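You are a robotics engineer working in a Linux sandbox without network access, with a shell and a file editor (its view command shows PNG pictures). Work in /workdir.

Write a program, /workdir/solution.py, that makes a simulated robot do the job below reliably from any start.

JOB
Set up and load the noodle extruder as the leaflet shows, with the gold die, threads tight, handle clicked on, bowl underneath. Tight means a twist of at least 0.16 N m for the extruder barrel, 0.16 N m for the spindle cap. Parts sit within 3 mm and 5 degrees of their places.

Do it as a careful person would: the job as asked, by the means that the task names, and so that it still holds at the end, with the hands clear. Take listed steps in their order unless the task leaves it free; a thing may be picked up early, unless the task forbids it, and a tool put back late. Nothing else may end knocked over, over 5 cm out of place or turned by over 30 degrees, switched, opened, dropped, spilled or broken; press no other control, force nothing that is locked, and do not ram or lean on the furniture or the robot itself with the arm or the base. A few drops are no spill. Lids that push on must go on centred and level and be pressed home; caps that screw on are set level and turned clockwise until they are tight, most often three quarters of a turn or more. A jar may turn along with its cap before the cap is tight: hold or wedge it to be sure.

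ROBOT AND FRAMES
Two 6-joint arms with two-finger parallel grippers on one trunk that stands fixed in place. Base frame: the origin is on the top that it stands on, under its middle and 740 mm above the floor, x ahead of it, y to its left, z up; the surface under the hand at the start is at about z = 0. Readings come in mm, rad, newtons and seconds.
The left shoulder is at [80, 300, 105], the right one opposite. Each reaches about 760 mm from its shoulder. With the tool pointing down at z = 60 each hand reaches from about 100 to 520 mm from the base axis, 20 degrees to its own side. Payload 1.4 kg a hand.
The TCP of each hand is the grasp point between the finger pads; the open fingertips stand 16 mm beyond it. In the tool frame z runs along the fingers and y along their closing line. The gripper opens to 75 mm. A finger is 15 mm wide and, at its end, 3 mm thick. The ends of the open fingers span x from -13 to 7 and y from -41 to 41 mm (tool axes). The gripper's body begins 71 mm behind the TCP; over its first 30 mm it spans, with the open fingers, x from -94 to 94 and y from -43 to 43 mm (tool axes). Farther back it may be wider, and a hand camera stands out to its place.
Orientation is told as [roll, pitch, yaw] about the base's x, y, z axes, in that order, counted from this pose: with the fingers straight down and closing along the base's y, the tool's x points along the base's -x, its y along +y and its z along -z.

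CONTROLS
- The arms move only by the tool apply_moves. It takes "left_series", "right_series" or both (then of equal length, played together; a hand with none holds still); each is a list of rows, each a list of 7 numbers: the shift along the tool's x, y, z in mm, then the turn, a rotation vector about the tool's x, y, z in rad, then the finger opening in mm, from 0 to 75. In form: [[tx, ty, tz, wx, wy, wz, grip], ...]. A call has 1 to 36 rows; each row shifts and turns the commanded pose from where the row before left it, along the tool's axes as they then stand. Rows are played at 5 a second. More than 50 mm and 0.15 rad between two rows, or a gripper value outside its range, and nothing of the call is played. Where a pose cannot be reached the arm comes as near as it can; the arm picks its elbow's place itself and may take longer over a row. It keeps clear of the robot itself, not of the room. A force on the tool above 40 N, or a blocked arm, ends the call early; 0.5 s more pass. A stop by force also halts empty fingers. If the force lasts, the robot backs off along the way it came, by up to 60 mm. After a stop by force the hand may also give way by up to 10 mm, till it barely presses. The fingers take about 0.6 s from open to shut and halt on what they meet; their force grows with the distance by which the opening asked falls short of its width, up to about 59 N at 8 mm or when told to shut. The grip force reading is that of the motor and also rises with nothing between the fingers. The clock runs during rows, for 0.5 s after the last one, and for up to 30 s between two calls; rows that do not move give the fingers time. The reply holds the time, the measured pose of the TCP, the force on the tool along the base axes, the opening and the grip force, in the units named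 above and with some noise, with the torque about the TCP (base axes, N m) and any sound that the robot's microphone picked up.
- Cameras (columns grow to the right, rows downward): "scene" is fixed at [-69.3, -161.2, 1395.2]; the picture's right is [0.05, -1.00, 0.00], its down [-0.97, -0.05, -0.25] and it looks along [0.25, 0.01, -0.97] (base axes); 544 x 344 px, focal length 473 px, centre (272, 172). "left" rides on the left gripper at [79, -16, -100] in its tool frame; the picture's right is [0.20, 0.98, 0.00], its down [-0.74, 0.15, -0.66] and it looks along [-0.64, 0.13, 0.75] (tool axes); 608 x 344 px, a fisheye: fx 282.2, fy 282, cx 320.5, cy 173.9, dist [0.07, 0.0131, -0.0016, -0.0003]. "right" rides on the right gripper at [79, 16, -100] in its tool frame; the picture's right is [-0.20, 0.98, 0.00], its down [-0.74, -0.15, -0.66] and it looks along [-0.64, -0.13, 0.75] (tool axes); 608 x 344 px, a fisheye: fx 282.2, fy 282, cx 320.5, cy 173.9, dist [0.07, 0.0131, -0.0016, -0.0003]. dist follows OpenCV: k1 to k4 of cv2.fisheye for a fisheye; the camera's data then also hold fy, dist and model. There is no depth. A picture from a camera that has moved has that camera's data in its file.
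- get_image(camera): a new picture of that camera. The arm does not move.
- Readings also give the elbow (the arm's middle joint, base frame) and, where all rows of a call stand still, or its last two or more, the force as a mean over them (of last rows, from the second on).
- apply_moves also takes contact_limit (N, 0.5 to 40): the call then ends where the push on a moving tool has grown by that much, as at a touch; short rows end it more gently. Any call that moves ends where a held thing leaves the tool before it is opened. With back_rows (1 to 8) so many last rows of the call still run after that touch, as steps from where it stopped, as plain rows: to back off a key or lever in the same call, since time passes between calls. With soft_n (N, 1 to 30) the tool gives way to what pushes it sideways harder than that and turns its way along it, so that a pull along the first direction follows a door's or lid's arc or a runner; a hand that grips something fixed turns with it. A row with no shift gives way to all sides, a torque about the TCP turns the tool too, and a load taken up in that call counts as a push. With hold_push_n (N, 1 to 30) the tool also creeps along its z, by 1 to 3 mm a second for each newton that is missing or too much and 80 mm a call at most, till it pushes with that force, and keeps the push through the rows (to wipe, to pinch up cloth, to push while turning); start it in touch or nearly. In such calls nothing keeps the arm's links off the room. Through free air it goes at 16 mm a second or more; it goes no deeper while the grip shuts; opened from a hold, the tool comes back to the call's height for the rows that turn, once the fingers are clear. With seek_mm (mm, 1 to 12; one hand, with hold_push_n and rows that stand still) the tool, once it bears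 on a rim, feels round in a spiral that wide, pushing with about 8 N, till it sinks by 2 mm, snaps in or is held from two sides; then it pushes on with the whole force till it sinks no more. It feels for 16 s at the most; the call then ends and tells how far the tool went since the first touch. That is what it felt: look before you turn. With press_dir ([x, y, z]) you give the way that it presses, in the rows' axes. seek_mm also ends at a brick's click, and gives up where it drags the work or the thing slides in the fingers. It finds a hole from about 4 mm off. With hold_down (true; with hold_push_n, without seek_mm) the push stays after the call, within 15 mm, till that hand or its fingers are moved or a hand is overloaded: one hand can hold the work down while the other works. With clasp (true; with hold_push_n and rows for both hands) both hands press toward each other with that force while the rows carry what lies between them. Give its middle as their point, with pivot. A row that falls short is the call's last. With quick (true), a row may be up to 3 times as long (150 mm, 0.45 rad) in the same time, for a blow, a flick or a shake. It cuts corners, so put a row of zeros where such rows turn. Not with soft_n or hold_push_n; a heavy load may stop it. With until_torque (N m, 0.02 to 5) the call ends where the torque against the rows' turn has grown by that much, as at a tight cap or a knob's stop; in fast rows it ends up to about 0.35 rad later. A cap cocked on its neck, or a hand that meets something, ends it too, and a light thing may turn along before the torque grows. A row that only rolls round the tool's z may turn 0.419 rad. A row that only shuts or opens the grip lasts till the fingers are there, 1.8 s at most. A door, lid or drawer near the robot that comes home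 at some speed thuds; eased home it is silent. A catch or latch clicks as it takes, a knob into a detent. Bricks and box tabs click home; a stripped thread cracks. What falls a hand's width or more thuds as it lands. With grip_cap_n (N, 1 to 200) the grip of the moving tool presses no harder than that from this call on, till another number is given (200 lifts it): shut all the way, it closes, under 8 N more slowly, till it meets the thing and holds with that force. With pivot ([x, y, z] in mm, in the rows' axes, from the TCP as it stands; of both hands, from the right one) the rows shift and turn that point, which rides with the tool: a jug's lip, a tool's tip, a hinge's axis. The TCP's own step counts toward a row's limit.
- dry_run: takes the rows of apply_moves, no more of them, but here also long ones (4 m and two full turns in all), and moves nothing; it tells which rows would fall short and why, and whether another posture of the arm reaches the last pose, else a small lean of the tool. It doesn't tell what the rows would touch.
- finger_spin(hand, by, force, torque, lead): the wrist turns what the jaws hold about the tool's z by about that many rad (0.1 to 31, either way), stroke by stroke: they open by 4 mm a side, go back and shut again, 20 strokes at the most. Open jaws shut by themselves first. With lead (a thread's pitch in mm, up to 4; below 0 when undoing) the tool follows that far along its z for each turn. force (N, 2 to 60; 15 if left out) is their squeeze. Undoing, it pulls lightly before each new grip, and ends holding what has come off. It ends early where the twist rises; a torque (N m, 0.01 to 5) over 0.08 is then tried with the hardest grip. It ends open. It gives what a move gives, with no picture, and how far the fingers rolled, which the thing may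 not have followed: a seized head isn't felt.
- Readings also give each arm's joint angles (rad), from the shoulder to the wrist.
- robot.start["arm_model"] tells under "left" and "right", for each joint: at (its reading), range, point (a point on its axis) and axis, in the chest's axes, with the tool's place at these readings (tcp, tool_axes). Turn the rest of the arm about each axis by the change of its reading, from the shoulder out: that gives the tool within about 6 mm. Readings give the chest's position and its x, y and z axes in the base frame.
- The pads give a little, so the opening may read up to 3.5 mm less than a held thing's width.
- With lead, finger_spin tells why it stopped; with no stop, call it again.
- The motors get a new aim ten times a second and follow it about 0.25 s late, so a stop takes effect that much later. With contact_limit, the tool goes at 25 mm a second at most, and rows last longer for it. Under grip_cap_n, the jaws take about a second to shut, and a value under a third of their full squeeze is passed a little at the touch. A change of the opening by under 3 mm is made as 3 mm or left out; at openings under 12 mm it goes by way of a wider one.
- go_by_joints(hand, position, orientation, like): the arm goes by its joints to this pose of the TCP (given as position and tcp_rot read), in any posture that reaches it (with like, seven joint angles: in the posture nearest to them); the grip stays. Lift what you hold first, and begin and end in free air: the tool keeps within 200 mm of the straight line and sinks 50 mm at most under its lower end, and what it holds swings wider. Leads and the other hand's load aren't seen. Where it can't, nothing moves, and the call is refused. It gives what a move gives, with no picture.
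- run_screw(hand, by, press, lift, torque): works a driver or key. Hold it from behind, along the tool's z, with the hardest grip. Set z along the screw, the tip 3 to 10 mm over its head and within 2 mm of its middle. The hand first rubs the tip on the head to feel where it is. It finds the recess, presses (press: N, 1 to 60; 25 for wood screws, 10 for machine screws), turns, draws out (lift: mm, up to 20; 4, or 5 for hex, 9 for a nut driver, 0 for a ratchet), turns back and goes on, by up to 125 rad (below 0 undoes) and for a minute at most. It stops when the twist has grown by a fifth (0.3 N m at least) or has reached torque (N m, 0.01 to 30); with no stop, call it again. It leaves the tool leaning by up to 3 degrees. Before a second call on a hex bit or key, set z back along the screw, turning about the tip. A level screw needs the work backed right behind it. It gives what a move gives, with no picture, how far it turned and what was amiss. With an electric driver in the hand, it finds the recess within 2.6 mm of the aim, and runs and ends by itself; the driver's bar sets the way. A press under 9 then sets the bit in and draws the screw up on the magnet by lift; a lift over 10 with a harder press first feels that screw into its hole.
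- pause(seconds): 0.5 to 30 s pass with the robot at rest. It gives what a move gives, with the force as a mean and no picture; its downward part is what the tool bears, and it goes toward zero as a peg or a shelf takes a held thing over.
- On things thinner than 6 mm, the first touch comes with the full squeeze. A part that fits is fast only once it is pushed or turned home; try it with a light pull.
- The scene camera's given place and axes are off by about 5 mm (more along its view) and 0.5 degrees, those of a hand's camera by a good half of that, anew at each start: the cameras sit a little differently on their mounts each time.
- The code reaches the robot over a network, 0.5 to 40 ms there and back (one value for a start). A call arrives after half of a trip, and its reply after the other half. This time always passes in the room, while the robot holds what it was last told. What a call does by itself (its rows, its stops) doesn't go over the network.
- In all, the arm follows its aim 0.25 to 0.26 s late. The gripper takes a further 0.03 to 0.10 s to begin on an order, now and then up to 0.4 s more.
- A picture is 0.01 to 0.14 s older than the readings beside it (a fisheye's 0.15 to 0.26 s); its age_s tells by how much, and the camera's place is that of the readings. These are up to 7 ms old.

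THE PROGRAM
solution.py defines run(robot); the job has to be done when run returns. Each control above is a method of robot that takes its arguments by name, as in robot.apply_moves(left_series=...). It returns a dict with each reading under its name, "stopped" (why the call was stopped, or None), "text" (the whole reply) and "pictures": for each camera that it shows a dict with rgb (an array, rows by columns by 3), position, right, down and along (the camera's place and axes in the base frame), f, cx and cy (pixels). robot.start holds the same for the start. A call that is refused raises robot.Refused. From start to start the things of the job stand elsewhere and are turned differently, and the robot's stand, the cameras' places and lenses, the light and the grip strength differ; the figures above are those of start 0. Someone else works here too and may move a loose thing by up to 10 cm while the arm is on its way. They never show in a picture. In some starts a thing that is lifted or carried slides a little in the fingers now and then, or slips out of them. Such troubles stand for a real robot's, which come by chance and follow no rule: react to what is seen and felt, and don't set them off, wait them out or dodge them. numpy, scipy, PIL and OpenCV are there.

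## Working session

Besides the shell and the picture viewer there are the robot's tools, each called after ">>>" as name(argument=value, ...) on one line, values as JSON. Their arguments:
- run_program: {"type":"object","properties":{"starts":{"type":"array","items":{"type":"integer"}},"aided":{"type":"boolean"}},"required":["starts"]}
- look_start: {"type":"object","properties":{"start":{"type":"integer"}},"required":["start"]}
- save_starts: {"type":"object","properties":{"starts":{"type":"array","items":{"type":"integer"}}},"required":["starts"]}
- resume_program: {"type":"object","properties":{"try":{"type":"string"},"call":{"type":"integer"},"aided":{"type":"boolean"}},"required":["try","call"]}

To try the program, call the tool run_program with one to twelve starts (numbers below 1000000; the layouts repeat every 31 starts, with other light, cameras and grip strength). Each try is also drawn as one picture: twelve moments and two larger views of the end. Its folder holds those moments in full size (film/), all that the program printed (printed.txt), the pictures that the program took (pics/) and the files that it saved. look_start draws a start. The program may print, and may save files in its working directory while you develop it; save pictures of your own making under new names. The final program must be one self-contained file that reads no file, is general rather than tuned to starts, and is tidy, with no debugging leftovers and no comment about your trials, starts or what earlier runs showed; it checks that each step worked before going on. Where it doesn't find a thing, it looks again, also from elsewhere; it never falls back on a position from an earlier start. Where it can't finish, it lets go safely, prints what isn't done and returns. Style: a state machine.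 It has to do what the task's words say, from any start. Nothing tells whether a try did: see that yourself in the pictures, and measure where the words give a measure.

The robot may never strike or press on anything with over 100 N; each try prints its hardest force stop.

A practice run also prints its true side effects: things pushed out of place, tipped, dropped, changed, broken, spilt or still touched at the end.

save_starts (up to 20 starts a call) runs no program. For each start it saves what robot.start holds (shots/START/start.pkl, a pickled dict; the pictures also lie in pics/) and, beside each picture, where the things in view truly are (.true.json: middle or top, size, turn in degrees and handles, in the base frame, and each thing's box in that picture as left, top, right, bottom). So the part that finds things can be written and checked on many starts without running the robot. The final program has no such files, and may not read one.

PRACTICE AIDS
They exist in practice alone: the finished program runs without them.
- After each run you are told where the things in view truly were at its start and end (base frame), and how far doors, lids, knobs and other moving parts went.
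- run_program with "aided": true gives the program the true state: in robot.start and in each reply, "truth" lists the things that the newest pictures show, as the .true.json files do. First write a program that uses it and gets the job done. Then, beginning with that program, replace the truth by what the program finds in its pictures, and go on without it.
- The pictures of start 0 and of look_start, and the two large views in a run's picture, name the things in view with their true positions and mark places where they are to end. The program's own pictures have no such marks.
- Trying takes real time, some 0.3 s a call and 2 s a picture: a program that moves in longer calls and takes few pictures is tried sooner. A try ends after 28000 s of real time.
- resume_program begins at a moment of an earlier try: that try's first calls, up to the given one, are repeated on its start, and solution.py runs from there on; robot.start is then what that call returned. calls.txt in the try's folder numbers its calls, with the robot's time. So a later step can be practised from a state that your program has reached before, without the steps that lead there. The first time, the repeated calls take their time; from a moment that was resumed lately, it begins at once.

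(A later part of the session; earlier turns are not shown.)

View /workdir/view/a.png

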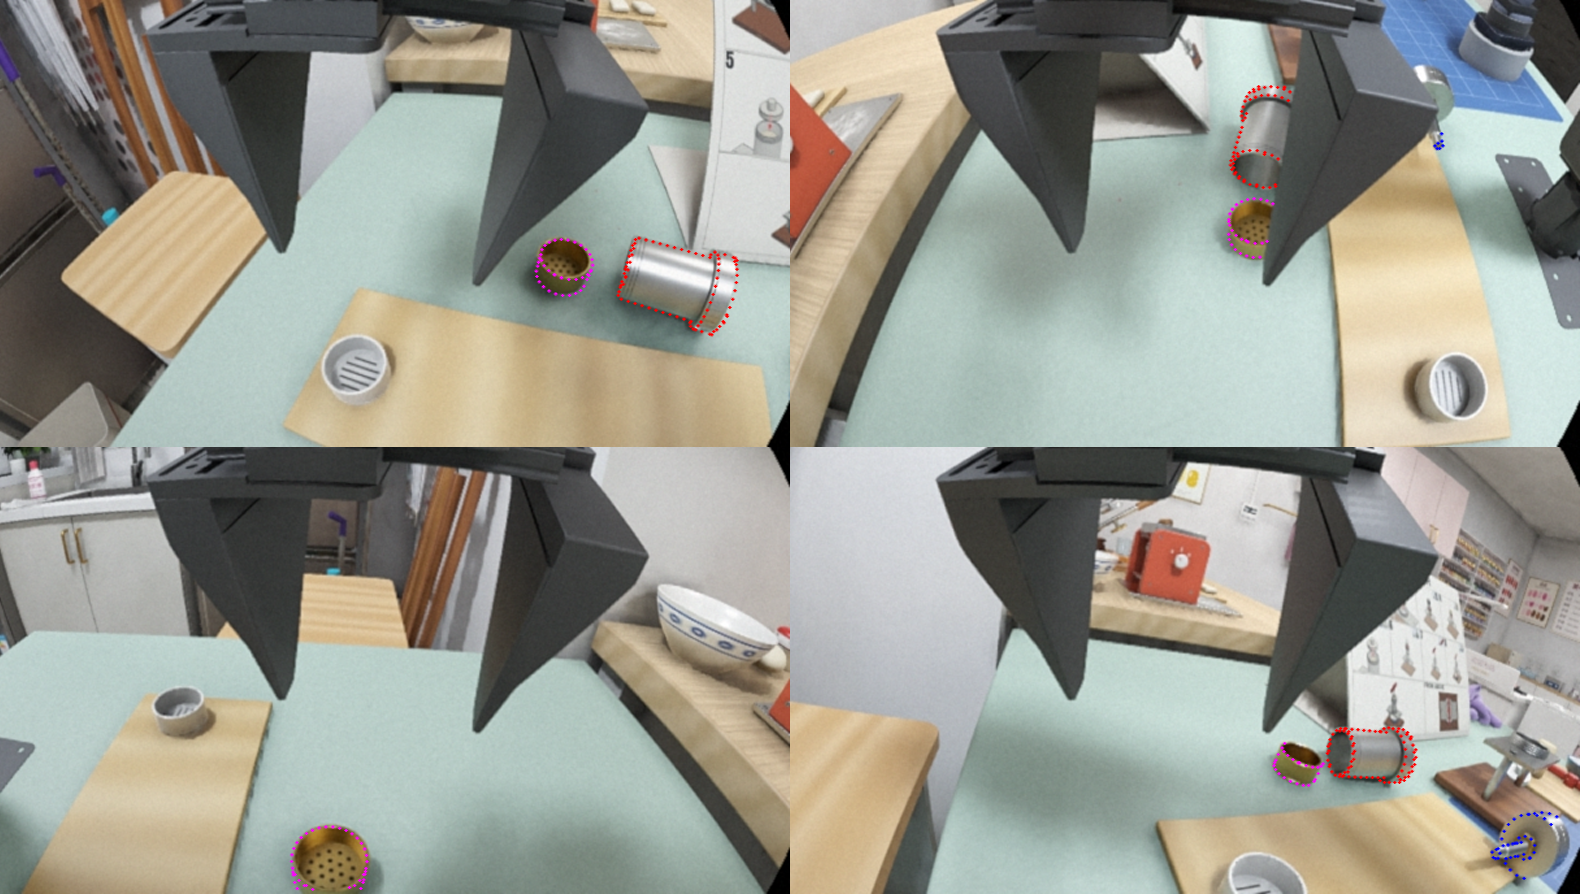

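```bash
cd /workdir; ls; wc -l src/*.py; cat src/80_job.py
```

```text
build.py
dev
pics
runs
shots
solution.py
src
start0
view
    33 src/00_head.py
    80 src/10_geometry.py
   110 src/20_shapes.py
   105 src/30_kinematics.py
   263 src/40_calibration.py
    87 src/50_parts.py
   251 src/55_vision.py
   180 src/60_arm.py
   185 src/70_cell.py
   197 src/75_steps.py
   496 src/80_job.py
  1987 total
# --------------------------------------------------------- the state machine

PITCH = 3.0   # of both threads
TWIST = 0.25  # N m at which a stroke ends; well over the 0.16 asked for


class Job:
    """Each state is the method of its name, and returns the next state."""
    PATIENCE = 12  # setbacks in one step

    def __init__(self, robot):
        self.robot, self.cell = robot, Cell(robot)
        self.planner, self.stand = Planner(self.cell), self.cell.stand
        self.steps, self.arm = make_steps(), self.cell.arms[0]
        self.views = [arm.view(robot.start) for arm in self.cell.arms]
        self.surveyed, self.setbacks = False, 0
        self.picked = 0     # the count of setbacks when the present part was picked up
        self.fastened = 0   # how often the present part has been screwed or pressed
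        self.tight = False  # whether that ended in a high twist or a click
        self.place, self.way = None, 0  # the held part's pose at the release, in the stand's frame, and its way in

    def advance(self, state):
        try:
            return getattr(self, state.name.lower())()
        except (Setback, self.robot.Refused) as trouble:
            print(f"{state.name}: {trouble}")
            return State.END if state is State.FINISH else State.RECOVER

    @property
    def step(self):
        return self.steps[0]

    @property
    def part(self):
        return self.cell.parts[self.step.name]

    @property
    def helper(self):
        return self.cell.partner(self.arm)

    @property
    def mounted(self):
        """The present part as a shape of the stand, if it is on it."""
        last = self.stand.shapes[-1]
        return last if isinstance(last, Part) and last.name == self.step.name else None

    def resume(self):
        """The state that suits what is known."""
        if not self.steps:
            return State.FINISH
        if not self.surveyed:
            return State.SURVEY
        if self.stand.pose is None:
            return State.FIND
        if self.arm.load is not None:
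            return State.CARRY if self.setbacks < self.picked + 3 else State.SET_DOWN
        if self.mounted:
            return State.CHECK
        return State.FIND if self.part.pose is None else State.PICK

    # ---- finding things

    def survey(self):
        """Looks at the whole table from above, calibrates the arms by that, and finds the things."""
        cell, views, self.views = self.cell, self.views, []
        for arm in cell.arms:
            arm.take_over()
            for angles in SURVEY * arm.mirror + cell.random.uniform(-3, 3, SURVEY.shape) * DEG * (self.setbacks > 0):
                arm.travel([angles])
                views.append(arm.look())
            arm.travel([PARK * arm.mirror])
        points, seen = calibrate(views, [arm.model for arm in cell.arms])
        for arm in cell.arms:
            learn_table_tint(arm.model, views)
        cell.fixtures = find_leaflet(points[seen > 2], cell.random)
        if identify([self.stand], views, WORKSPACE, cell.things(self.stand)):
            raise Setback("the stand was not found")
        cell.table = self.stand.pose[2, 3]
        identify([part for part in cell.parts.values() if part is not self.stand], views, WORKSPACE, cell.things())
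        self.planner.spots, self.surveyed = bare_spots(views, cell.table), True
        cell.confirm(self.stand, cell.look_at(cell.arms, self.stand.middle + 40 * Z, 300, 50))
        return self.resume()

    def find(self):
        """Looks for the stand or the part around its last place, then all over the table."""
        cell, views = self.cell, []
        part = self.stand if self.stand.pose is None else self.part
        idle = [arm for arm in cell.arms if arm.load is None]
        for arm in idle:
            cell.park(arm)
        if part in cell.whereabouts:
            centre = cell.whereabouts[part][:3, 3] * [1, 1, 0] + 20 * Z
            for _ in range(4):
                views += cell.look_at(idle, centre, 290, 55, [view.eye for view in views])
            identify([part], views, np.clip(centre[:2] + [[-150], [150]], *WORKSPACE), cell.things(part))
        if part.pose is None:
            for arm in idle:
                cell.park(arm)
            views += [view for arm in idle for view in cell.sweep(arm)]
            if identify([part], views, WORKSPACE, cell.things(part)):
                raise Setback(f"the {part.name} was not found")
        return self.resume()

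    # ---- holding and moving a part

    def pick(self):
        cell, step, part = self.cell, self.step, self.part
        self.arm, hold, relayed = self.planner.pick(step, 0.3 * np.clip(self.setbacks - 1, 0, 3))
        arm, planned = self.arm, part.pose
        cell.park(self.helper)
        arm.open(step.opening)
        cell.go(arm, arm.model.joints(backed_off(planned @ hold, 65)))
        for distance in (25, 0):
            cell.confirm(part, [arm.look()])
            off = misfit(part.pose, planned, part.middle)
            if norm(off[:3]) > 10 or norm(off[3:]) > 12 * DEG:
                raise Setback(f"the {part.name} lies differently")
            arm.settle(backed_off(part.pose @ hold, distance), 1.2 + distance / 15, step=7)
        self.grip()
        arm.load, arm.hold, arm.sounds = part, inverse(step.tipping @ hold), ""
        self.picked, self.fastened, self.tight = self.setbacks, 0, False
        arm.glide(shift((6 if self.under_the_plate() else 45) * Z) @ arm.goal, 6)
        self.measure_load(arm.look())
        return State.SET_DOWN if relayed else State.CARRY

    def grip(self):
        """Shuts the fingers on the part.

        A soft one is met from close by, with the least force, and anew till the fingers sink in enough to hold it.
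        """
        arm, step = self.arm, self.step
        for _ in range(10):
            for gap in (15.5, 7.3) if self.part.soft else ():
                arm.open(step.width + gap, grip_cap_n=200)
            arm.shut(step.force, step.closing)
            if arm.width < step.width - 2.5 or not self.part.soft:
                break
        if not step.held_by(arm):
            raise Setback(f"the fingers did not close on the {step.name}")

    def under_the_plate(self):
        return self.step.sideways and Box([-125, -90, 0], [125, 90, 75]).distance(
            apply(inverse(self.stand.pose), self.arm.carried.middle)) < 0

    def measure_load(self, view, *others):
        """Finds how the part sits in the fingers, in which it may have shifted or swung."""
        arm, fits = self.arm, []
        normal = self.cell.random.normal
        wobbles = shift(normal(0, [5, 1, 4], (30, 3))) @ spin(normal(0, 5 * DEG, (30, 3)))
        swings = turn(Y, np.array([-12, 12, -24, 24, -36, 36, -50, 50, -70, 70]) * DEG)
        for changes, spread, doubt in ((np.eye(4)[None], (4, 6), 0), (wobbles, (4, 8), 0.08), (swings, (6, 10), 0.12)):
            starts = [[arm.carried.at(pose)] for pose in view.tool @ about(5 * Z, changes) @ arm.hold]
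            (support,), (held,) = best_fit(starts, [spread], [view, *map(copy, others)], [0] + [2] * len(others),
                                           self.cell.things())
            fits.append((support - doubt, held))
            if support > 0.6:
                break
        merit, held = max(fits, key=first)
        if merit < 0.3 or not self.step.held_by(arm):
            raise Setback(f"the {held.name} cannot be made out in the fingers")
        arm.hold = inverse(view.tool) @ held.pose

    def sunk(self, tool):
        """How far the hand is below the tool pose."""
        return (tool[:3, 3] - self.arm.tool[:3, 3])[2]

    def lower(self, tool, depth, guided=0, inside=np.inf):
        """Lowers the hand from the tool pose, till the depth is reached or it bears on something; returns the depth.

        Over the first `guided` mm, where nothing can be in the way, the hand is steered back to its line.
        It pushes lightly until it is `inside` mm down, and more firmly from there.
        """
        arm, aim = self.arm, max(0, self.sunk(tool))
        while True:
            reached = self.sunk(tool)
            if reached > depth - 0.7 or aim > reached + (9 if reached > inside else 4.5) or arm.force[2] > 22:
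                return reached
            if reached < guided and aim > 1:
                arm.correct(shift(-aim * Z) @ tool)
            aim += 4 if inside < reached < depth - 8 else 2
            arm.follow([shift(-aim * Z) @ tool], still=0)

    def let_go(self, opening):
        """Opens the fingers and draws them back; straight up at first, if they are boxed in."""
        arm = self.arm
        arm.open(opening)
        arm.load = None
        arm.unwind()
        if arm.width < opening - 5:
            arm.open(max(0, arm.width - 3))
            arm.glide(shift(15 * Z) @ arm.goal, 5)
        arm.glide(shift(12 * self.step.sideways * Z) @ backed_off(arm.goal, 45), 5)

    def set_down(self):
        """Leaves the held part on a bare place of the table, to be taken anew."""
        arm, part = self.arm, self.part
        self.cell.park(self.helper)
        above = shift(35 * Z) @ self.planner.set_down(self.step, arm)
        self.cell.go(arm, arm.model.joints(above))
        arm.settle(shift(-20 * Z) @ above, 2)
        self.lower(arm.goal, 25, 8)
        arm.relax()
        part.pose = arm.carried.pose
        self.let_go(self.step.opening)
        self.setbacks += 1
        return self.resume() if self.setbacks < self.PATIENCE else State.FINISH

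    def carry(self):
        """Brings the part to just over its entry, while the other hand's camera watches."""
        cell, step, arm = self.cell, self.step, self.arm
        cost, tools = self.planner.on_stand(step, arm, inverse(arm.hold)[None])
        self.way, _, index = np.unravel_index(cost.argmin(), cost.shape)
        there = self.under_the_plate()
        if there:
            index = norm(rotvec(inverse(arm.tool) @ tools[0])).argmin()
        elif cost.min() > 200:
            return State.SET_DOWN
        self.place = step.places[index]
        cell.confirm(self.stand, self.watch(), arm.carried)
        if not there:
            cell.go(arm, arm.model.joints(self.way_in()[0]))
            self.gauge()
            for pose in self.way_in():
                arm.settle(pose, 2, step=6)
        return State.SEAT

    def way_in(self):
        return self.step.ways_in(self.stand.pose, self.stand.pose @ self.place @ inverse(self.arm.hold))[self.way]

    def watch(self, *unlike):
        """A view of the entry by the other hand, from where it is not in the way."""
        arm, poses = self.arm, self.way_in()[::-1]
        future = arm.model.joints(np.array([*poses, backed_off(poses[0], 45)]))
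        target = apply(self.stand.pose, (self.step.entry + 12) * Z)
        return self.cell.look_at([self.helper], target, 190, 25, unlike, [*future[joint_room(future) > -1], arm.q])

    def side_views(self):
        """Two views of the entry by the other hand; the first from where it is, if that will do."""
        view, target = self.helper.look(), apply(self.stand.pose, (self.step.entry + 20) * Z)
        views = [view] if view.shows(target[None]).all() and norm(view.eye - target) < 400 else self.watch()
        return views + self.watch(*[each.eye for each in views] * 2)

    def gauge(self):
        """Measures the held part against the stand, from its own hand's camera and from two places of the other's."""
        arm, others = self.arm, self.side_views()
        own = arm.look()
        self.measure_load(own)
        supports, (stand, held) = best_fit([[copy(self.stand), arm.carried]], [(5, 3), (0.3, 1.5)], others,
                                           [3] * len(others), [arm.hand, *self.cell.things(self.stand)])
        if supports[0] < 0.42:
            raise Setback("the stand does not match the pictures")
        if supports[1] < 0.28:
            self.measure_load(own, *others)
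            raise Setback(f"the {held.name} sits otherwise in the fingers")
        self.stand.pose = self.fit_closely(stand, held, [own, *others], [arm.hand])
        arm.hold = inverse(own.tool) @ held.pose

    def spread(self, mm, degrees):
        """How far the part may be from where it is expected. Once let go, the bowl stands flat on the base."""
        return (np.array([mm, mm, 0.2]), 0.2) if self.step.sideways and self.arm.load is None else (mm, degrees)

    def fit_closely(self, stand, part, views, blockers):
        """Refines the part together with the top of the assembly, where it goes; returns the stand's pose."""
        high = [shape.corners[:, 2].max() > self.step.entry - 12.5 for shape in stand.shapes]
        top, rest = (replace(stand, shapes=[shape for shape, up in zip(stand.shapes, high) if up == wanted])
                     for wanted in (True, False))
        fit_edges([top, part], [(1, 0.1), self.spread(2, 4)], views, [0] + [1] * (len(views) - 1),
                  (3, 2.5, 2, 1.5, 1.5), blockers + [rest] * bool(rest.shapes))
        return top.pose

    def seat(self):
        """Lines the part up, lowers it into its place and lets go."""
        step, arm = self.step, self.arm
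        for _ in range(3):
            self.gauge()
            over, foot = self.way_in()[-1], arm.hold[:3, 3]
            miss = norm((apply(over, foot) - apply(arm.tool, foot))[:2])
            arm.settle(over, 0.6, foot, 4)
            if miss < 3:
                break
        if not step.sideways:
            self.insert(over)
        self.mount(step.release, heading_of(self.place[:3, 0]))
        if step.fastening is State.PRESS:
            self.push_home(22)
        self.let_go(step.parting)
        return State.CHECK

    def insert(self, over):
        """Lowers the part into its place, and feels for the way in where it bears on a rim."""
        step, arm = self.step, self.arm
        depth = step.entry + 7 - step.release
        goal, enough = depth + 3 * (step.fastening is not State.CHECK), min(depth - 3, 13)
        if self.lower(over, goal, 5, 11) < enough:
            self.rub(over)
            found = shift((arm.tool - over)[:3, 3] * [1, 1, 0]) @ over
            if self.lower(found, goal, 0, 10) < enough:
                raise Setback(f"the {step.name} does not go in")
        arm.relax()

    def rub(self, over):
        """Leads the part round in a widening spiral, pressing lightly, till it sinks."""
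        angles, start = np.arange(1, 109) * 30 * DEG, self.sunk(over)
        spiral = np.linspace(3.5, 7.5, len(angles))[:, None] * turn(Z, angles)[:, :3, 0]
        for arc in np.split(spiral, 36):
            self.arm.follow(shift(arc - start * Z) @ over, -2.8 * Z, still=0)
            if self.sunk(over) > start + 2.8:
                return

    def mount(self, height, heading=0.0):
        """Notes the part as one with the stand."""
        self.stand.shapes.append(self.part.at(shift(height * Z) @ turn(Z, heading)))
        self.part.pose = self.arm.load = None

    # ---- fastening and checking

    def screw(self):
        """Turns the part clockwise, stroke by stroke, till the fingers slip at well over the twist asked for."""
        cell, step = self.cell, self.step
        self.arm, grip, angles = self.planner.stroke(step)
        arm, origin = self.arm, self.stand.pose
        circle = origin @ shift((step.release - 2) * Z) @ turn(Z, angles) @ grip
        cell.park(self.helper)
        arm.open()
        cell.go(arm, arm.model.joints(backed_off(circle[0], 40)))
        self.fastened, self.tight, snug = self.fastened + 1, False, False
        for stroke in range(12):
            cell.confirm(self.stand, [arm.look()])
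            tools = shift(apply(self.stand.pose, step.entry * Z) - apply(origin, step.entry * Z)) @ circle
            arm.settle(tools[0], 1.2)
            arm.shut(max(20, 3 * stroke))
            if not step.held_by(arm):
                raise Setback(f"the fingers did not close on the {step.name}")
            if snug:
                turned, self.tight = self.tighten(tools)
                snug = turned < len(tools)
            else:
                turned = self.twist(tools)
                snug = turned < len(tools)
            self.mounted.pose[2, 3] = max(step.seat, self.mounted.pose[2, 3] - PITCH * turned * 5 / 360)
            arm.open()
            if self.tight:
                self.let_go(OPEN)
                return State.CHECK
            arm.follow([*tools[turned - 1:0:-2], tools[0]])
        raise Setback(f"the {step.name} does not get tight")

    def tighten(self, tools):
        """Turns on in small steps till the twist is high; returns how many poses were passed, and whether it is."""
        arm, readings = self.arm, [0, 0]
        for count, (a, b) in enumerate(zip(tools, tools[1:9]), 2):
            for pose in line(a, b, 15):
                arm.follow([pose], still=0)
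                readings.append(arm.torque[2])
                if min(readings[-2:]) > 0.3 or min(readings[-4:]) > TWIST:
                    return count, True
        return count, False

    def twist(self, tools):
        """Follows the stroke till the twist rises; returns how many of its poses were passed."""
        try:
            self.arm.follow(tools[1:], until_torque=TWIST)
        except Setback as stop:
            if "torque" not in str(stop):
                raise
            return max(1, norm(rotvec(inverse(self.arm.tool) @ tools)).argmin())
        return len(tools)

    def push_home(self, most):
        """Pushes down harder and harder, till the click is heard or the fingers slide; returns the force."""
        arm, pose = self.arm, self.arm.tool
        for force in range(4, most + 1, 3):
            arm.follow([pose], -force * Z)
            self.tight = "snap" in arm.sounds or "click" in arm.sounds
            if self.tight or norm(arm.tool[:3, 3] - pose[:3, 3]) > 5 + force / 4:
                break
        arm.follow([pose], -force / 2 * Z)
        arm.relax()
        return force

    def press(self):
        """Presses the handle home with the tips of the shut fingers."""
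        cell, step = self.cell, self.step
        self.arm, tool = self.planner.poke(step, self.stand.pose @ self.mounted.pose)
        arm, origin = self.arm, self.stand.pose
        cell.park(self.helper)
        arm.shut(20)
        cell.go(arm, arm.model.joints(shift(35 * Z) @ tool))
        cell.confirm(self.stand, [arm.look()])
        above = shift(apply(self.stand.pose, step.entry * Z) - apply(origin, step.entry * Z) + 7 * Z) @ tool
        arm.settle(above, 1, 16 * Z)
        self.fastened += 1
        arm.sounds = ""
        if self.lower(above, 14, 5) < 11 and self.push_home(34) > 30 and self.fastened > 1:
            self.tight = True
        self.let_go(0)
        arm.open()
        return State.CHECK

    def check(self):
        """Measures how the part sits on the assembly, and goes on to fasten it, to the next step, or to mend it."""
        cell, step, part, stand = self.cell, self.step, self.part, self.stand
        loose = step.fastening is not State.CHECK and not self.tight
        target, views = apply(stand.pose, (step.entry + 10) * Z), []
        for _ in range(2):
            for arm, elevation in ((self.arm, 20 if step.sideways else 50), (self.helper, 25)):
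                views += cell.look_at([arm], target, 190, elevation, [view.eye for view in views])
            cell.confirm(stand, views)
            support, offset = self.measure_mounted(views)
            aside, height = norm(apply(offset, part.centre * Z)[:2]), offset[2, 3]
            right = (support > 0.35 and aside < step.play and tilt_of(offset) < 4 * DEG
                     and height < (step.release if loose else step.seat) + 3)
            if right:
                break
        stand.shapes.pop()
        if support < 0.35:
            cell.lose(part, stand.pose)
            raise Setback(f"the {step.name} is not on the stand")
        if not right and not self.fastened:
            part.pose = stand.pose @ offset
            if step.sideways:
                step.opening = step.parting + 4
            raise Setback(f"the {step.name} does not sit right")
        level = np.clip(height, step.seat, step.release) if loose else step.seat
        self.mount(level, heading_of(offset[:3, 0]))
        if loose or not right:
            return step.fastening if self.fastened < 4 else State.FINISH
        self.steps.pop(0)
        self.setbacks = 0
        return self.resume()

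    def measure_mounted(self, views):
        """How well the part just mounted matches the views, and its pose in the stand's frame."""
        step, stand, expected = self.step, self.stand, self.mounted.pose
        beneath = replace(stand, shapes=stand.shapes[:-1])
        spun = shift(-expected[:3, 3]) @ expected
        if step.sideways:
            likely, amiss = [expected], shift(np.vstack([SPINS[::6, :3, 0] * 9, SPINS[::3, :3, 0] * 20])) @ expected
        else:
            likely = [expected, *shift(np.outer([step.seat, step.seat + 6], Z)) @ spun]
            amiss = shift(step.entry * Z) @ SPINS[::6] @ turn(Y, 14 * DEG) @ inverse(SPINS[::6]) @ spun
        for starts in (likely, [*likely, *amiss]):
            options = [[copy(beneath), self.part.at(stand.pose @ start)] for start in starts]
            (_, support), (fitted, part) = best_fit(options, [(3, 2), self.spread(4, 6)], views,
                                                    [0] + [2] * (len(views) - 1), self.cell.things(stand))
            if support > 0.5:
                break
        stand.pose = self.fit_closely(fitted, part, views, [])
        return support, inverse(stand.pose) @ part.pose

    # ---- trouble and the end

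    def recover(self):
        """Takes stock of what the hand holds, and gets it clear of the things."""
        arm, cell = self.arm, self.cell
        self.setbacks += 1
        if self.setbacks >= self.PATIENCE:
            return State.FINISH
        if not self.surveyed:
            return State.SURVEY
        for each in cell.arms:
            each.take_over()
        if arm.load is not None and not self.step.held_by(arm):
            dropped = arm.carried
            if self.stand.pose is not None and norm((dropped.middle - self.stand.middle)[:2]) < 15:
                self.mount(self.step.release)
            else:
                cell.lose(arm.load, dropped.pose)
                arm.load = None
        close = self.stand.pose is not None and cell.gaps(arm, arm.q[None], arm.width)[0, :2].min() < 20
        if arm.load is None and close:
            self.let_go(min(OPEN, max(arm.opening, arm.width + 14)))
        elif close and not self.under_the_plate():
            arm.glide(shift(45 * Z) @ arm.goal, 6)
        return self.resume()

    def finish(self):
        """Tells what is not done, puts down what is held, and takes the hands away."""
        for step in self.steps:
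            print(f"not done: {step.name}")
        if self.arm.load is not None:
            try:
                self.set_down()
            except Setback:
                self.lower(self.arm.tool, self.arm.tool[2, 3])
                self.arm.relax()
                self.let_go(self.step.opening)
        for arm in self.cell.arms if self.surveyed else ():
            self.cell.park(arm)
        return State.END


def run(robot):
    job, state = Job(robot), State.SURVEY
    while state is not State.END:
        state = job.advance(state)
```

```bash
cd /workdir; cat src/75_steps.py; cat src/50_parts.py
```

```text
# ------------------------------------------------- the steps and their grasps

class State(Enum):
    SURVEY, FIND, PICK, SET_DOWN, CARRY, SEAT, SCREW, PRESS, CHECK, RECOVER, FINISH, END = (auto() for _ in range(12))


SPINS = turn(Z, np.arange(0, 360, 10) * DEG)


def grips(heights, leans, depth, rolls=(0, 180), swings=(0,), out=0):
    """Tool poses in a part's frame; the pads meet it `depth` beyond the TCP and `out` from its axis."""
    return np.array([shift([-out, 0, height]) @ turn(Y, -lean * DEG) @ DOWN @ turn(Z, roll * DEG)
                     @ turn(Y, swing * DEG) @ shift(-depth * Z)
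                     for height, lean, roll, swing in itertools.product(heights, leans, rolls, swings)])


def backed_off(tools, distance):
    """The tool poses drawn back and up, along the pads."""
    closing = tools[..., :3, 1]
    return shift(distance * unit(Z - closing[..., 2:] * closing - tools[..., :3, 2])) @ tools


@dataclass
class Step:
    """How one part is held and put on. Heights are those of its foot over the stand's."""
    name: str
    holds: np.ndarray
    width: float          # between the fingers that hold it
    force: float          # of the grip
    entry: float          # height at which it meets the assembly,
    release: float        # at which it is let go,
    seat: float           # and at which it is home
    lays: tuple = (0,)    # tilts at which it may be set down
    opening: float = OPEN
    closing: float = 0.0   # the opening asked for when it is gripped
    give: float = 0.0      # mm by which each newton of grip squashes it
    parting: float = OPEN  # the opening that lets go of it
    twins: np.ndarray = field(default_factory=SPINS.copy)  # turns that leave its shape as it is
    fastening: State = State.CHECK
    working: np.ndarray = None  # tool poses for screwing or pressing it
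    play: float = 2.2     # how far off the axis it may end
    sideways: bool = False
    tipping: np.ndarray = field(default_factory=np.eye(4).copy)  # what shutting the fingers does to the hold
    cant: np.ndarray = field(default_factory=np.eye(4).copy)     # its pose when let go, from the pose it then falls into

    def held_by(self, arm):
        """Whether the fingers are shut on something as wide as the part."""
        least = max(0.85 * self.width - 2, self.closing + 2.2)
        return arm.opening == self.closing and least < arm.width + self.give * arm.grip < self.width + 12

    @property
    def places(self):
        """The part's poses at the release, in the stand's frame.

        The bowl stays tipped, which keeps the hand away from the stand's plate.
        """
        return shift(self.release * Z) @ SPINS @ self.cant

    def ways_in(self, stand, tools):
        """Lists of tool poses that lead from free air to just over the entry, given the poses at the release."""
        over = self.entry - self.release + (0 if self.sideways else 7)
        if not self.sideways:
            return [[shift(height * Z) @ tools for height in (over + 28, over)]]
        side = np.sign((tools[..., :3, 3:] - stand[:3, 3:])[..., 0] @ stand[:3, 1])[..., None] * stand[:3, 1]
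        return [[shift(96 * out * side + (over + up) * Z) @ about(stand[:3, 3], turn(Z, out * swing * DEG)) @ tools
                 for out, up in ((1, 30), (1, 2), (0.5, 0), (0, 0))] for swing in (0, -30, 30)]


def make_steps():
    both_ends = np.vstack([SPINS, about(31 * Z, DOWN) @ SPINS])
    return [
        Step("gold die", grips([19], [2, 12, 22, 35, 65], 10), 43.6, 25, 93, 86, 81.3, opening=70, parting=54),
        Step("barrel", np.vstack([grips([44, 58], [35, 50, 65, 80, 90], 3), grips([8], [100, 115, 130], 3)]), 49.2, 30, 93, 87, 81.3, (0, 95),
             fastening=State.SCREW, working=grips([58], [22, 30, 42], 4, [0])),
        Step("dough", grips([51], [8, 20, 32, 45, 60, 75], 6), 36.5, 1, 159.3, 130, 84, (0, 90), closing=31.5, give=1.2, parting=55, twins=both_ends, play=5),
        Step("piston", np.vstack([grips([21.5], [2, 12, 25, 35, 45], 10), grips([21.5], [65], 10, [0])]), 14.8, 20, 159.3, 149, 146, opening=50, parting=24),
        Step("cap", grips([15], [45, 60, 72, 85, 100, 115], 3), 56.8, 30, 159.3, 153, 147, (0, 90),
             fastening=State.SCREW, working=grips([15], [42, 52], 3, [0])),
        Step("handle", grips([13], [3, 14, 25, 30, 35, 45, 55], 8), 23, 55, 239, 229.5, 227.5, opening=55, parting=50,
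             twins=SPINS[::18], fastening=State.PRESS, working=grips([21.4], [25, 35, 45, 55], 16)),
        Step("bowl", grips([27], [28.5], 8, (90, -90), (-37,), 42), 4, 40, 15, 15, 15, opening=34, parting=19,
             play=2.6, sideways=True, tipping=about([-44, 0, 33], turn(Y, 10 * DEG)),
             cant=shift(3 * Z) @ about(-26.4 * X, turn(Y, -10 * DEG)))]


class Planner:
    """Chooses arms and grasps by the room that they leave."""

    def __init__(self, cell):
        self.cell, self.spots = cell, np.zeros((0, 3))

    def effort(self, arm, tools, opening, without=None, floor=BOARD, daring=0):
        """The cost of taking the tool through the poses along axis 0; infinite where it cannot go.

        With daring (0 to 1) it may come nearer to the ends of the joints and to the robot itself.
        """
        q = np.moveaxis(arm.model.joints(np.array(tools)), 0, -2)
        room = joint_room(q).min(-1) / DEG - 2.5 + 2 * daring
        cost, able = np.full(room.shape, np.inf), room > 0
        if able.any():
            parked = [PARK * self.cell.partner(arm).mirror]
            gaps = self.cell.gaps(arm, q[able].reshape(-1, 6), opening, False, without, parked)
            gaps = gaps.reshape(able.sum(), -1, 3).min(1)
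            slack = np.c_[room[able] / 6, (gaps + [2 - floor, 2, 25 * daring]) / [3, 4, 5]]
            cost[able] = np.where((slack > 0).all(1), (1 / slack.clip(1e-6)).sum(1), np.inf)
            cost[able] += 0.2 * np.maximum(BOARD - gaps[:, 0], 0)
        return cost

    def on_table(self, step, arm, pose, holds, daring=0):
        """Costs and tool poses, by hold and twin, of taking the part from the pose or leaving it there."""
        part, tools = self.cell.parts[step.name], pose @ step.twins @ holds[:, None]
        floor = np.clip(part.at(pose).corners[:, 2].min() - self.cell.table, -3, BOARD + 2)
        cost = self.effort(arm, [backed_off(tools, d) for d in (0, 25, 65)], step.opening, part, floor, daring)
        return cost + max(0, -arm.side * pose[1, 3]) / 150, tools

    def on_stand(self, step, arm, holds):
        """Costs by way in, hold and spin, and tool poses by hold and spin, of putting the part on the assembly."""
        stand, part = self.cell.stand.pose, self.cell.parts[step.name]
        tools = stand @ step.places @ holds[:, None]
        cost = np.maximum([self.effort(arm, way, step.width, part) for way in step.ways_in(stand, tools)],
                          self.effort(arm, [tools, backed_off(tools, 45)], step.parting, part))
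        return cost + 2.5 * (not part.round) * np.abs(step.places[:, 0, 0]), tools

    def lay_poses(self, step):
        """Ways for the part to rest on free and bare places of the table."""
        part = self.cell.parts[step.name]
        room = np.min([thing.distance(self.spots + 20 * Z) for thing in self.cell.things(part)], 0)
        free, chosen = self.spots[room > 70], []
        for spot in free[np.argsort(-np.minimum(room[room > 70], 110) + 0.3 * norm(free - [290, 0, 0]))]:
            if len(chosen) < 7 and all(norm(spot - other) > 80 for other in chosen):
                chosen.append(spot)
        return [shift(spot + self.cell.table * Z) @ pose for spot in chosen for pose in resting_poses(part, step.lays, 8)]

    def by_arm(self, step, pose=None):
        """The least cost for each arm and hold at a pose on the table, or else on the assembly."""
        return np.array([self.on_stand(step, arm, step.tipping @ step.holds)[0].min((0, 2)) if pose is None else
                         self.on_table(step, arm, pose, step.holds)[0].min(1) for arm in self.cell.arms])

    def pick(self, step, whim):
        """The arm, its hold, and whether the part has to be set down on the way; names the part's pose to suit.

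        A whim scatters the costs, so that a grasp that has failed is not chosen for ever.
        """
        cell, part = self.cell, self.cell.parts[step.name]
        home, detour = self.by_arm(step), None
        for daring in (0, 0.5, 1):
            here = np.array([self.on_table(step, arm, part.pose, step.holds, daring)[0] for arm in cell.arms])
            here *= cell.random.lognormal(0, whim, home.shape)[..., None]
            for _ in range(15):
                best = (here + home[..., None]).min()
                if detour is None and best > (1e9 if step.sideways else 12):
                    stops = [self.by_arm(step, lay) for lay in self.lay_poses(step)]
                    detour = 4 + np.min([stop + (stop + home).min() for stop in stops] + [home + np.inf], 0)
                onward = home if detour is None else np.minimum(home, detour)
                total = here + onward[..., None]
                if np.isinf(total.min()):
                    break
                index, hold, twin = np.unravel_index(total.argmin(), total.shape)
                arm, pose = cell.arms[index], part.pose @ step.twins[twin]
                if arm.may_take([backed_off(pose @ step.holds[hold], d) for d in (65, 25, 0)], step.opening):
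                    part.pose = pose
                    return arm, step.holds[hold], onward[index, hold] < home[index, hold]
                here[index, hold, twin] = np.inf
        raise Setback(f"no grasp takes the {step.name} to its place")

    def set_down(self, step, arm):
        """The tool pose at which to leave the held part, so that it can best be taken on from there."""
        home, options = self.by_arm(step), []
        for lay in self.lay_poses(step):
            cost, tools = self.on_table(step, arm, lay, inverse(arm.hold)[None])
            if np.isfinite(cost.min()):
                options.append((cost.min() + min((self.by_arm(step, lay) + home).min(), 500), tools[0, cost.argmin()]))
        if not options:
            raise Setback(f"no room to set the {step.name} down")
        return min(options, key=first)[1]

    def stroke(self, step):
        """The arm, the grip and the falling angles of the longest stroke that screws the part on."""
        angles, options = np.arange(360, -360, -5) * DEG, []
        for arm, grip in itertools.product(self.cell.arms, step.working):
            tools = self.cell.stand.pose @ shift(step.release * Z) @ turn(Z, angles) @ grip
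            cost = self.effort(arm, [tools, shift(-6 * Z) @ tools, backed_off(tools, 40)], OPEN)
            for run, in ndimage.find_objects(ndimage.label(cost < 9)[0]):
                options.append((min(len(angles[run]), 30) - cost[run].mean(), arm, grip, angles[run][:30]))
        if not options or len(max(options, key=first)[3]) < 7:
            raise Setback(f"no room to turn the {step.name}")
        return max(options, key=first)[1:]

    def poke(self, step, pose):
        """The arm and the most upright tool pose at which shut fingers press on the part."""
        tools = pose @ SPINS @ step.working[:, None]
        cost = np.array([self.effort(arm, [shift(height * Z) @ tools for height in (10, 35)], 0) for arm in self.cell.arms])
        cost += 6 * tools[..., 2, 2]
        index, *which = np.unravel_index(cost.argmin(), cost.shape)
        if np.isinf(cost.min()):
            raise Setback(f"no room to press the {step.name}")
        return self.cell.arms[index], tools[tuple(which)]
# --------------------------------------------------------------------- parts

@dataclass(eq=False)
class Part:
    """A thing's shapes in its own frame (z up when assembled), and where it is believed to be.

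    A part that is mounted on another becomes one of its shapes.
    """
    name: str
    shapes: list
    colours: tuple
    centre: float         # height of the middle of its bulk
    radius: float         # of its bulk
    rests: tuple          # tilts (degrees) at which it may lie about
    falls: tuple = ()     # further tilts at which it may end up
    mass: float = 0.0     # kg
    round: bool = True
    soft: bool = False
    marks: list = field(default_factory=list)  # colours, height and radius of further patches to spot it by
    pose: np.ndarray = None

    @property
    def middle(self):
        return apply(self.pose, self.centre * Z)

    @property
    def corners(self):
        return apply(self.pose, np.vstack([shape.corners for shape in self.shapes]))

    def at(self, pose):
        return replace(self, pose=pose)

    def distance(self, points):
        local = apply(inverse(self.pose), points)
        return np.min([shape.distance(local) for shape in self.shapes], 0)

    def overlaps(self, other):
        return (other.distance(self.middle) < 0.6 * self.radius or other.distance(self.corners).min() < -12
                or other.round and norm(self.middle - other.middle) < 0.8 * (self.radius + other.radius))

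    def hides(self, eye, points):
        back = inverse(self.pose)
        eye, points = apply(back, eye), apply(back, points)
        return np.any([shape.hides(eye, points) for shape in self.shapes], 0)

    def edges(self, eye, step):
        """Points and directions along the edges that can be seen from the eye."""
        own_eye = apply(inverse(self.pose), eye)
        points, along = map(np.vstack, zip(*(shape.edges(own_eye, step) for shape in self.shapes)))
        seen = ~np.any([shape.hides(own_eye, points) for shape in self.shapes], 0)
        return apply(self.pose, points[seen]), along[seen] @ self.pose[:3, :3].T


def make_parts():
    die = [(0, 0), (21.2, 0), (21.8, 0.8), (21.8, 21.8), (20.8, 21.8), (20.8, 1.6), (0, 1.6)]
    stand = [Box([-80, -65, 0], [80, 55, 7.3], drawn=False), Box([-90, -75, 7.3], [90, 64.5, 15]),
             Lathe([(5.4, 15), (5.4, 76)], at=(70, 0, 0)), Lathe([(5.4, 15), (5.4, 76)], at=(-70, 0, 0)),
             Box([-80, -34, 76], [80, 34, 81.3]),
             Lathe([(26.3, 81.3), (26.3, 93), (22.9, 93), (22.9, 81.3), (17.8, 81.3)], (1, 2, 4))]
    barrel = [Lathe([(27.6, 15), (27.6, 0), (30, 0), (30, 15), (22.6, 15)], (1, 2, 3)),
              Lathe([(25, 15), (25, 78), (22.6, 78), (22.6, 15)], (1, 2))]
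    cap = [Lathe([(0, 24.5), (25.9, 24.5), (25.9, 0), (28.7, 0), (28.7, 29.6), (0, 29.6)], (2, 3, 4)),
           Lathe([(10, 29.6), (10, 39.5), (0, 39.5)], (1,)),
           Lathe([(5.3, 39.5), (5.3, 81.5), (3.7, 81.5), (3.7, 91.8), (0, 91.8)], (3,))]
    dough = [Lathe([(0, 0), (16, 0), (19, 3.5), (19, 58.5), (16, 62), (0, 62)], (1, 4))]
    piston = [Lathe([(0, 0), (21, 0), (22, 1), (22, 9.3), (0, 9.3)], (2, 3)),
              Lathe([(7.6, 9.3), (7.6, 23.6), (0, 23.6)], (1,))]
    handle = [Lathe([(0, 0.3), (11.7, 0.3), (11.7, 21.4), (0, 21.4)], (1, 2)),
              Bar([8, -6.8, 4.8], [54.6, 6.8, 19.4], 4), Bar([-54.6, -6.8, 4.8], [-8, 6.8, 19.4], 4)]
    bowl = [Lathe([(0, 0), (26.4, 0), (30.1, 5), (35.1, 10), (41.5, 16), (45, 22), (46.5, 28.5), (48.7, 35),
                   (49.5, 37.3), (47.1, 36.8), (37, 17), (0, 6)], (1, 8, 9))]
    metal, gold = ("steel", "white"), ("gold", "pale gold")
    return {part.name: part for part in (
        Part("stand", stand, ("brown",), 10, 60, (0,), round=False),
        Part("bowl", bowl, ("white",), 24, 36, (0, 13), (), 0.12),
        Part("handle", handle, ("red",), 12, 11, (0,), (90, 180), 0.03, round=False),
        Part("gold die", [Lathe(die, (2, 3, 5))], gold, 11, 17, (0, 15), (90, 180), 0.05),
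        Part("slotted die", [Lathe(die, (2, 3))], metal, 11, 17, (0, 15)),
        Part("barrel", barrel, metal, 39, 25, (95,), (0, 180), 0.15),
        Part("dough", dough, ("dough",), 31, 19, (0, 90), (), 0.08, soft=True),
        Part("piston", piston, ("white",), 7, 16, (0, 15), (90, 135), 0.02),
        Part("cap", cap, metal, 14, 22, (75, 92, 108), (0,), 0.15, marks=[(gold, 35, 9)]))}


def fixture(name, shapes, pose=np.eye(4)):
    """A thing that is only in the way."""
    return Part(name, shapes, (), 0, 0, (), pose=pose)
```

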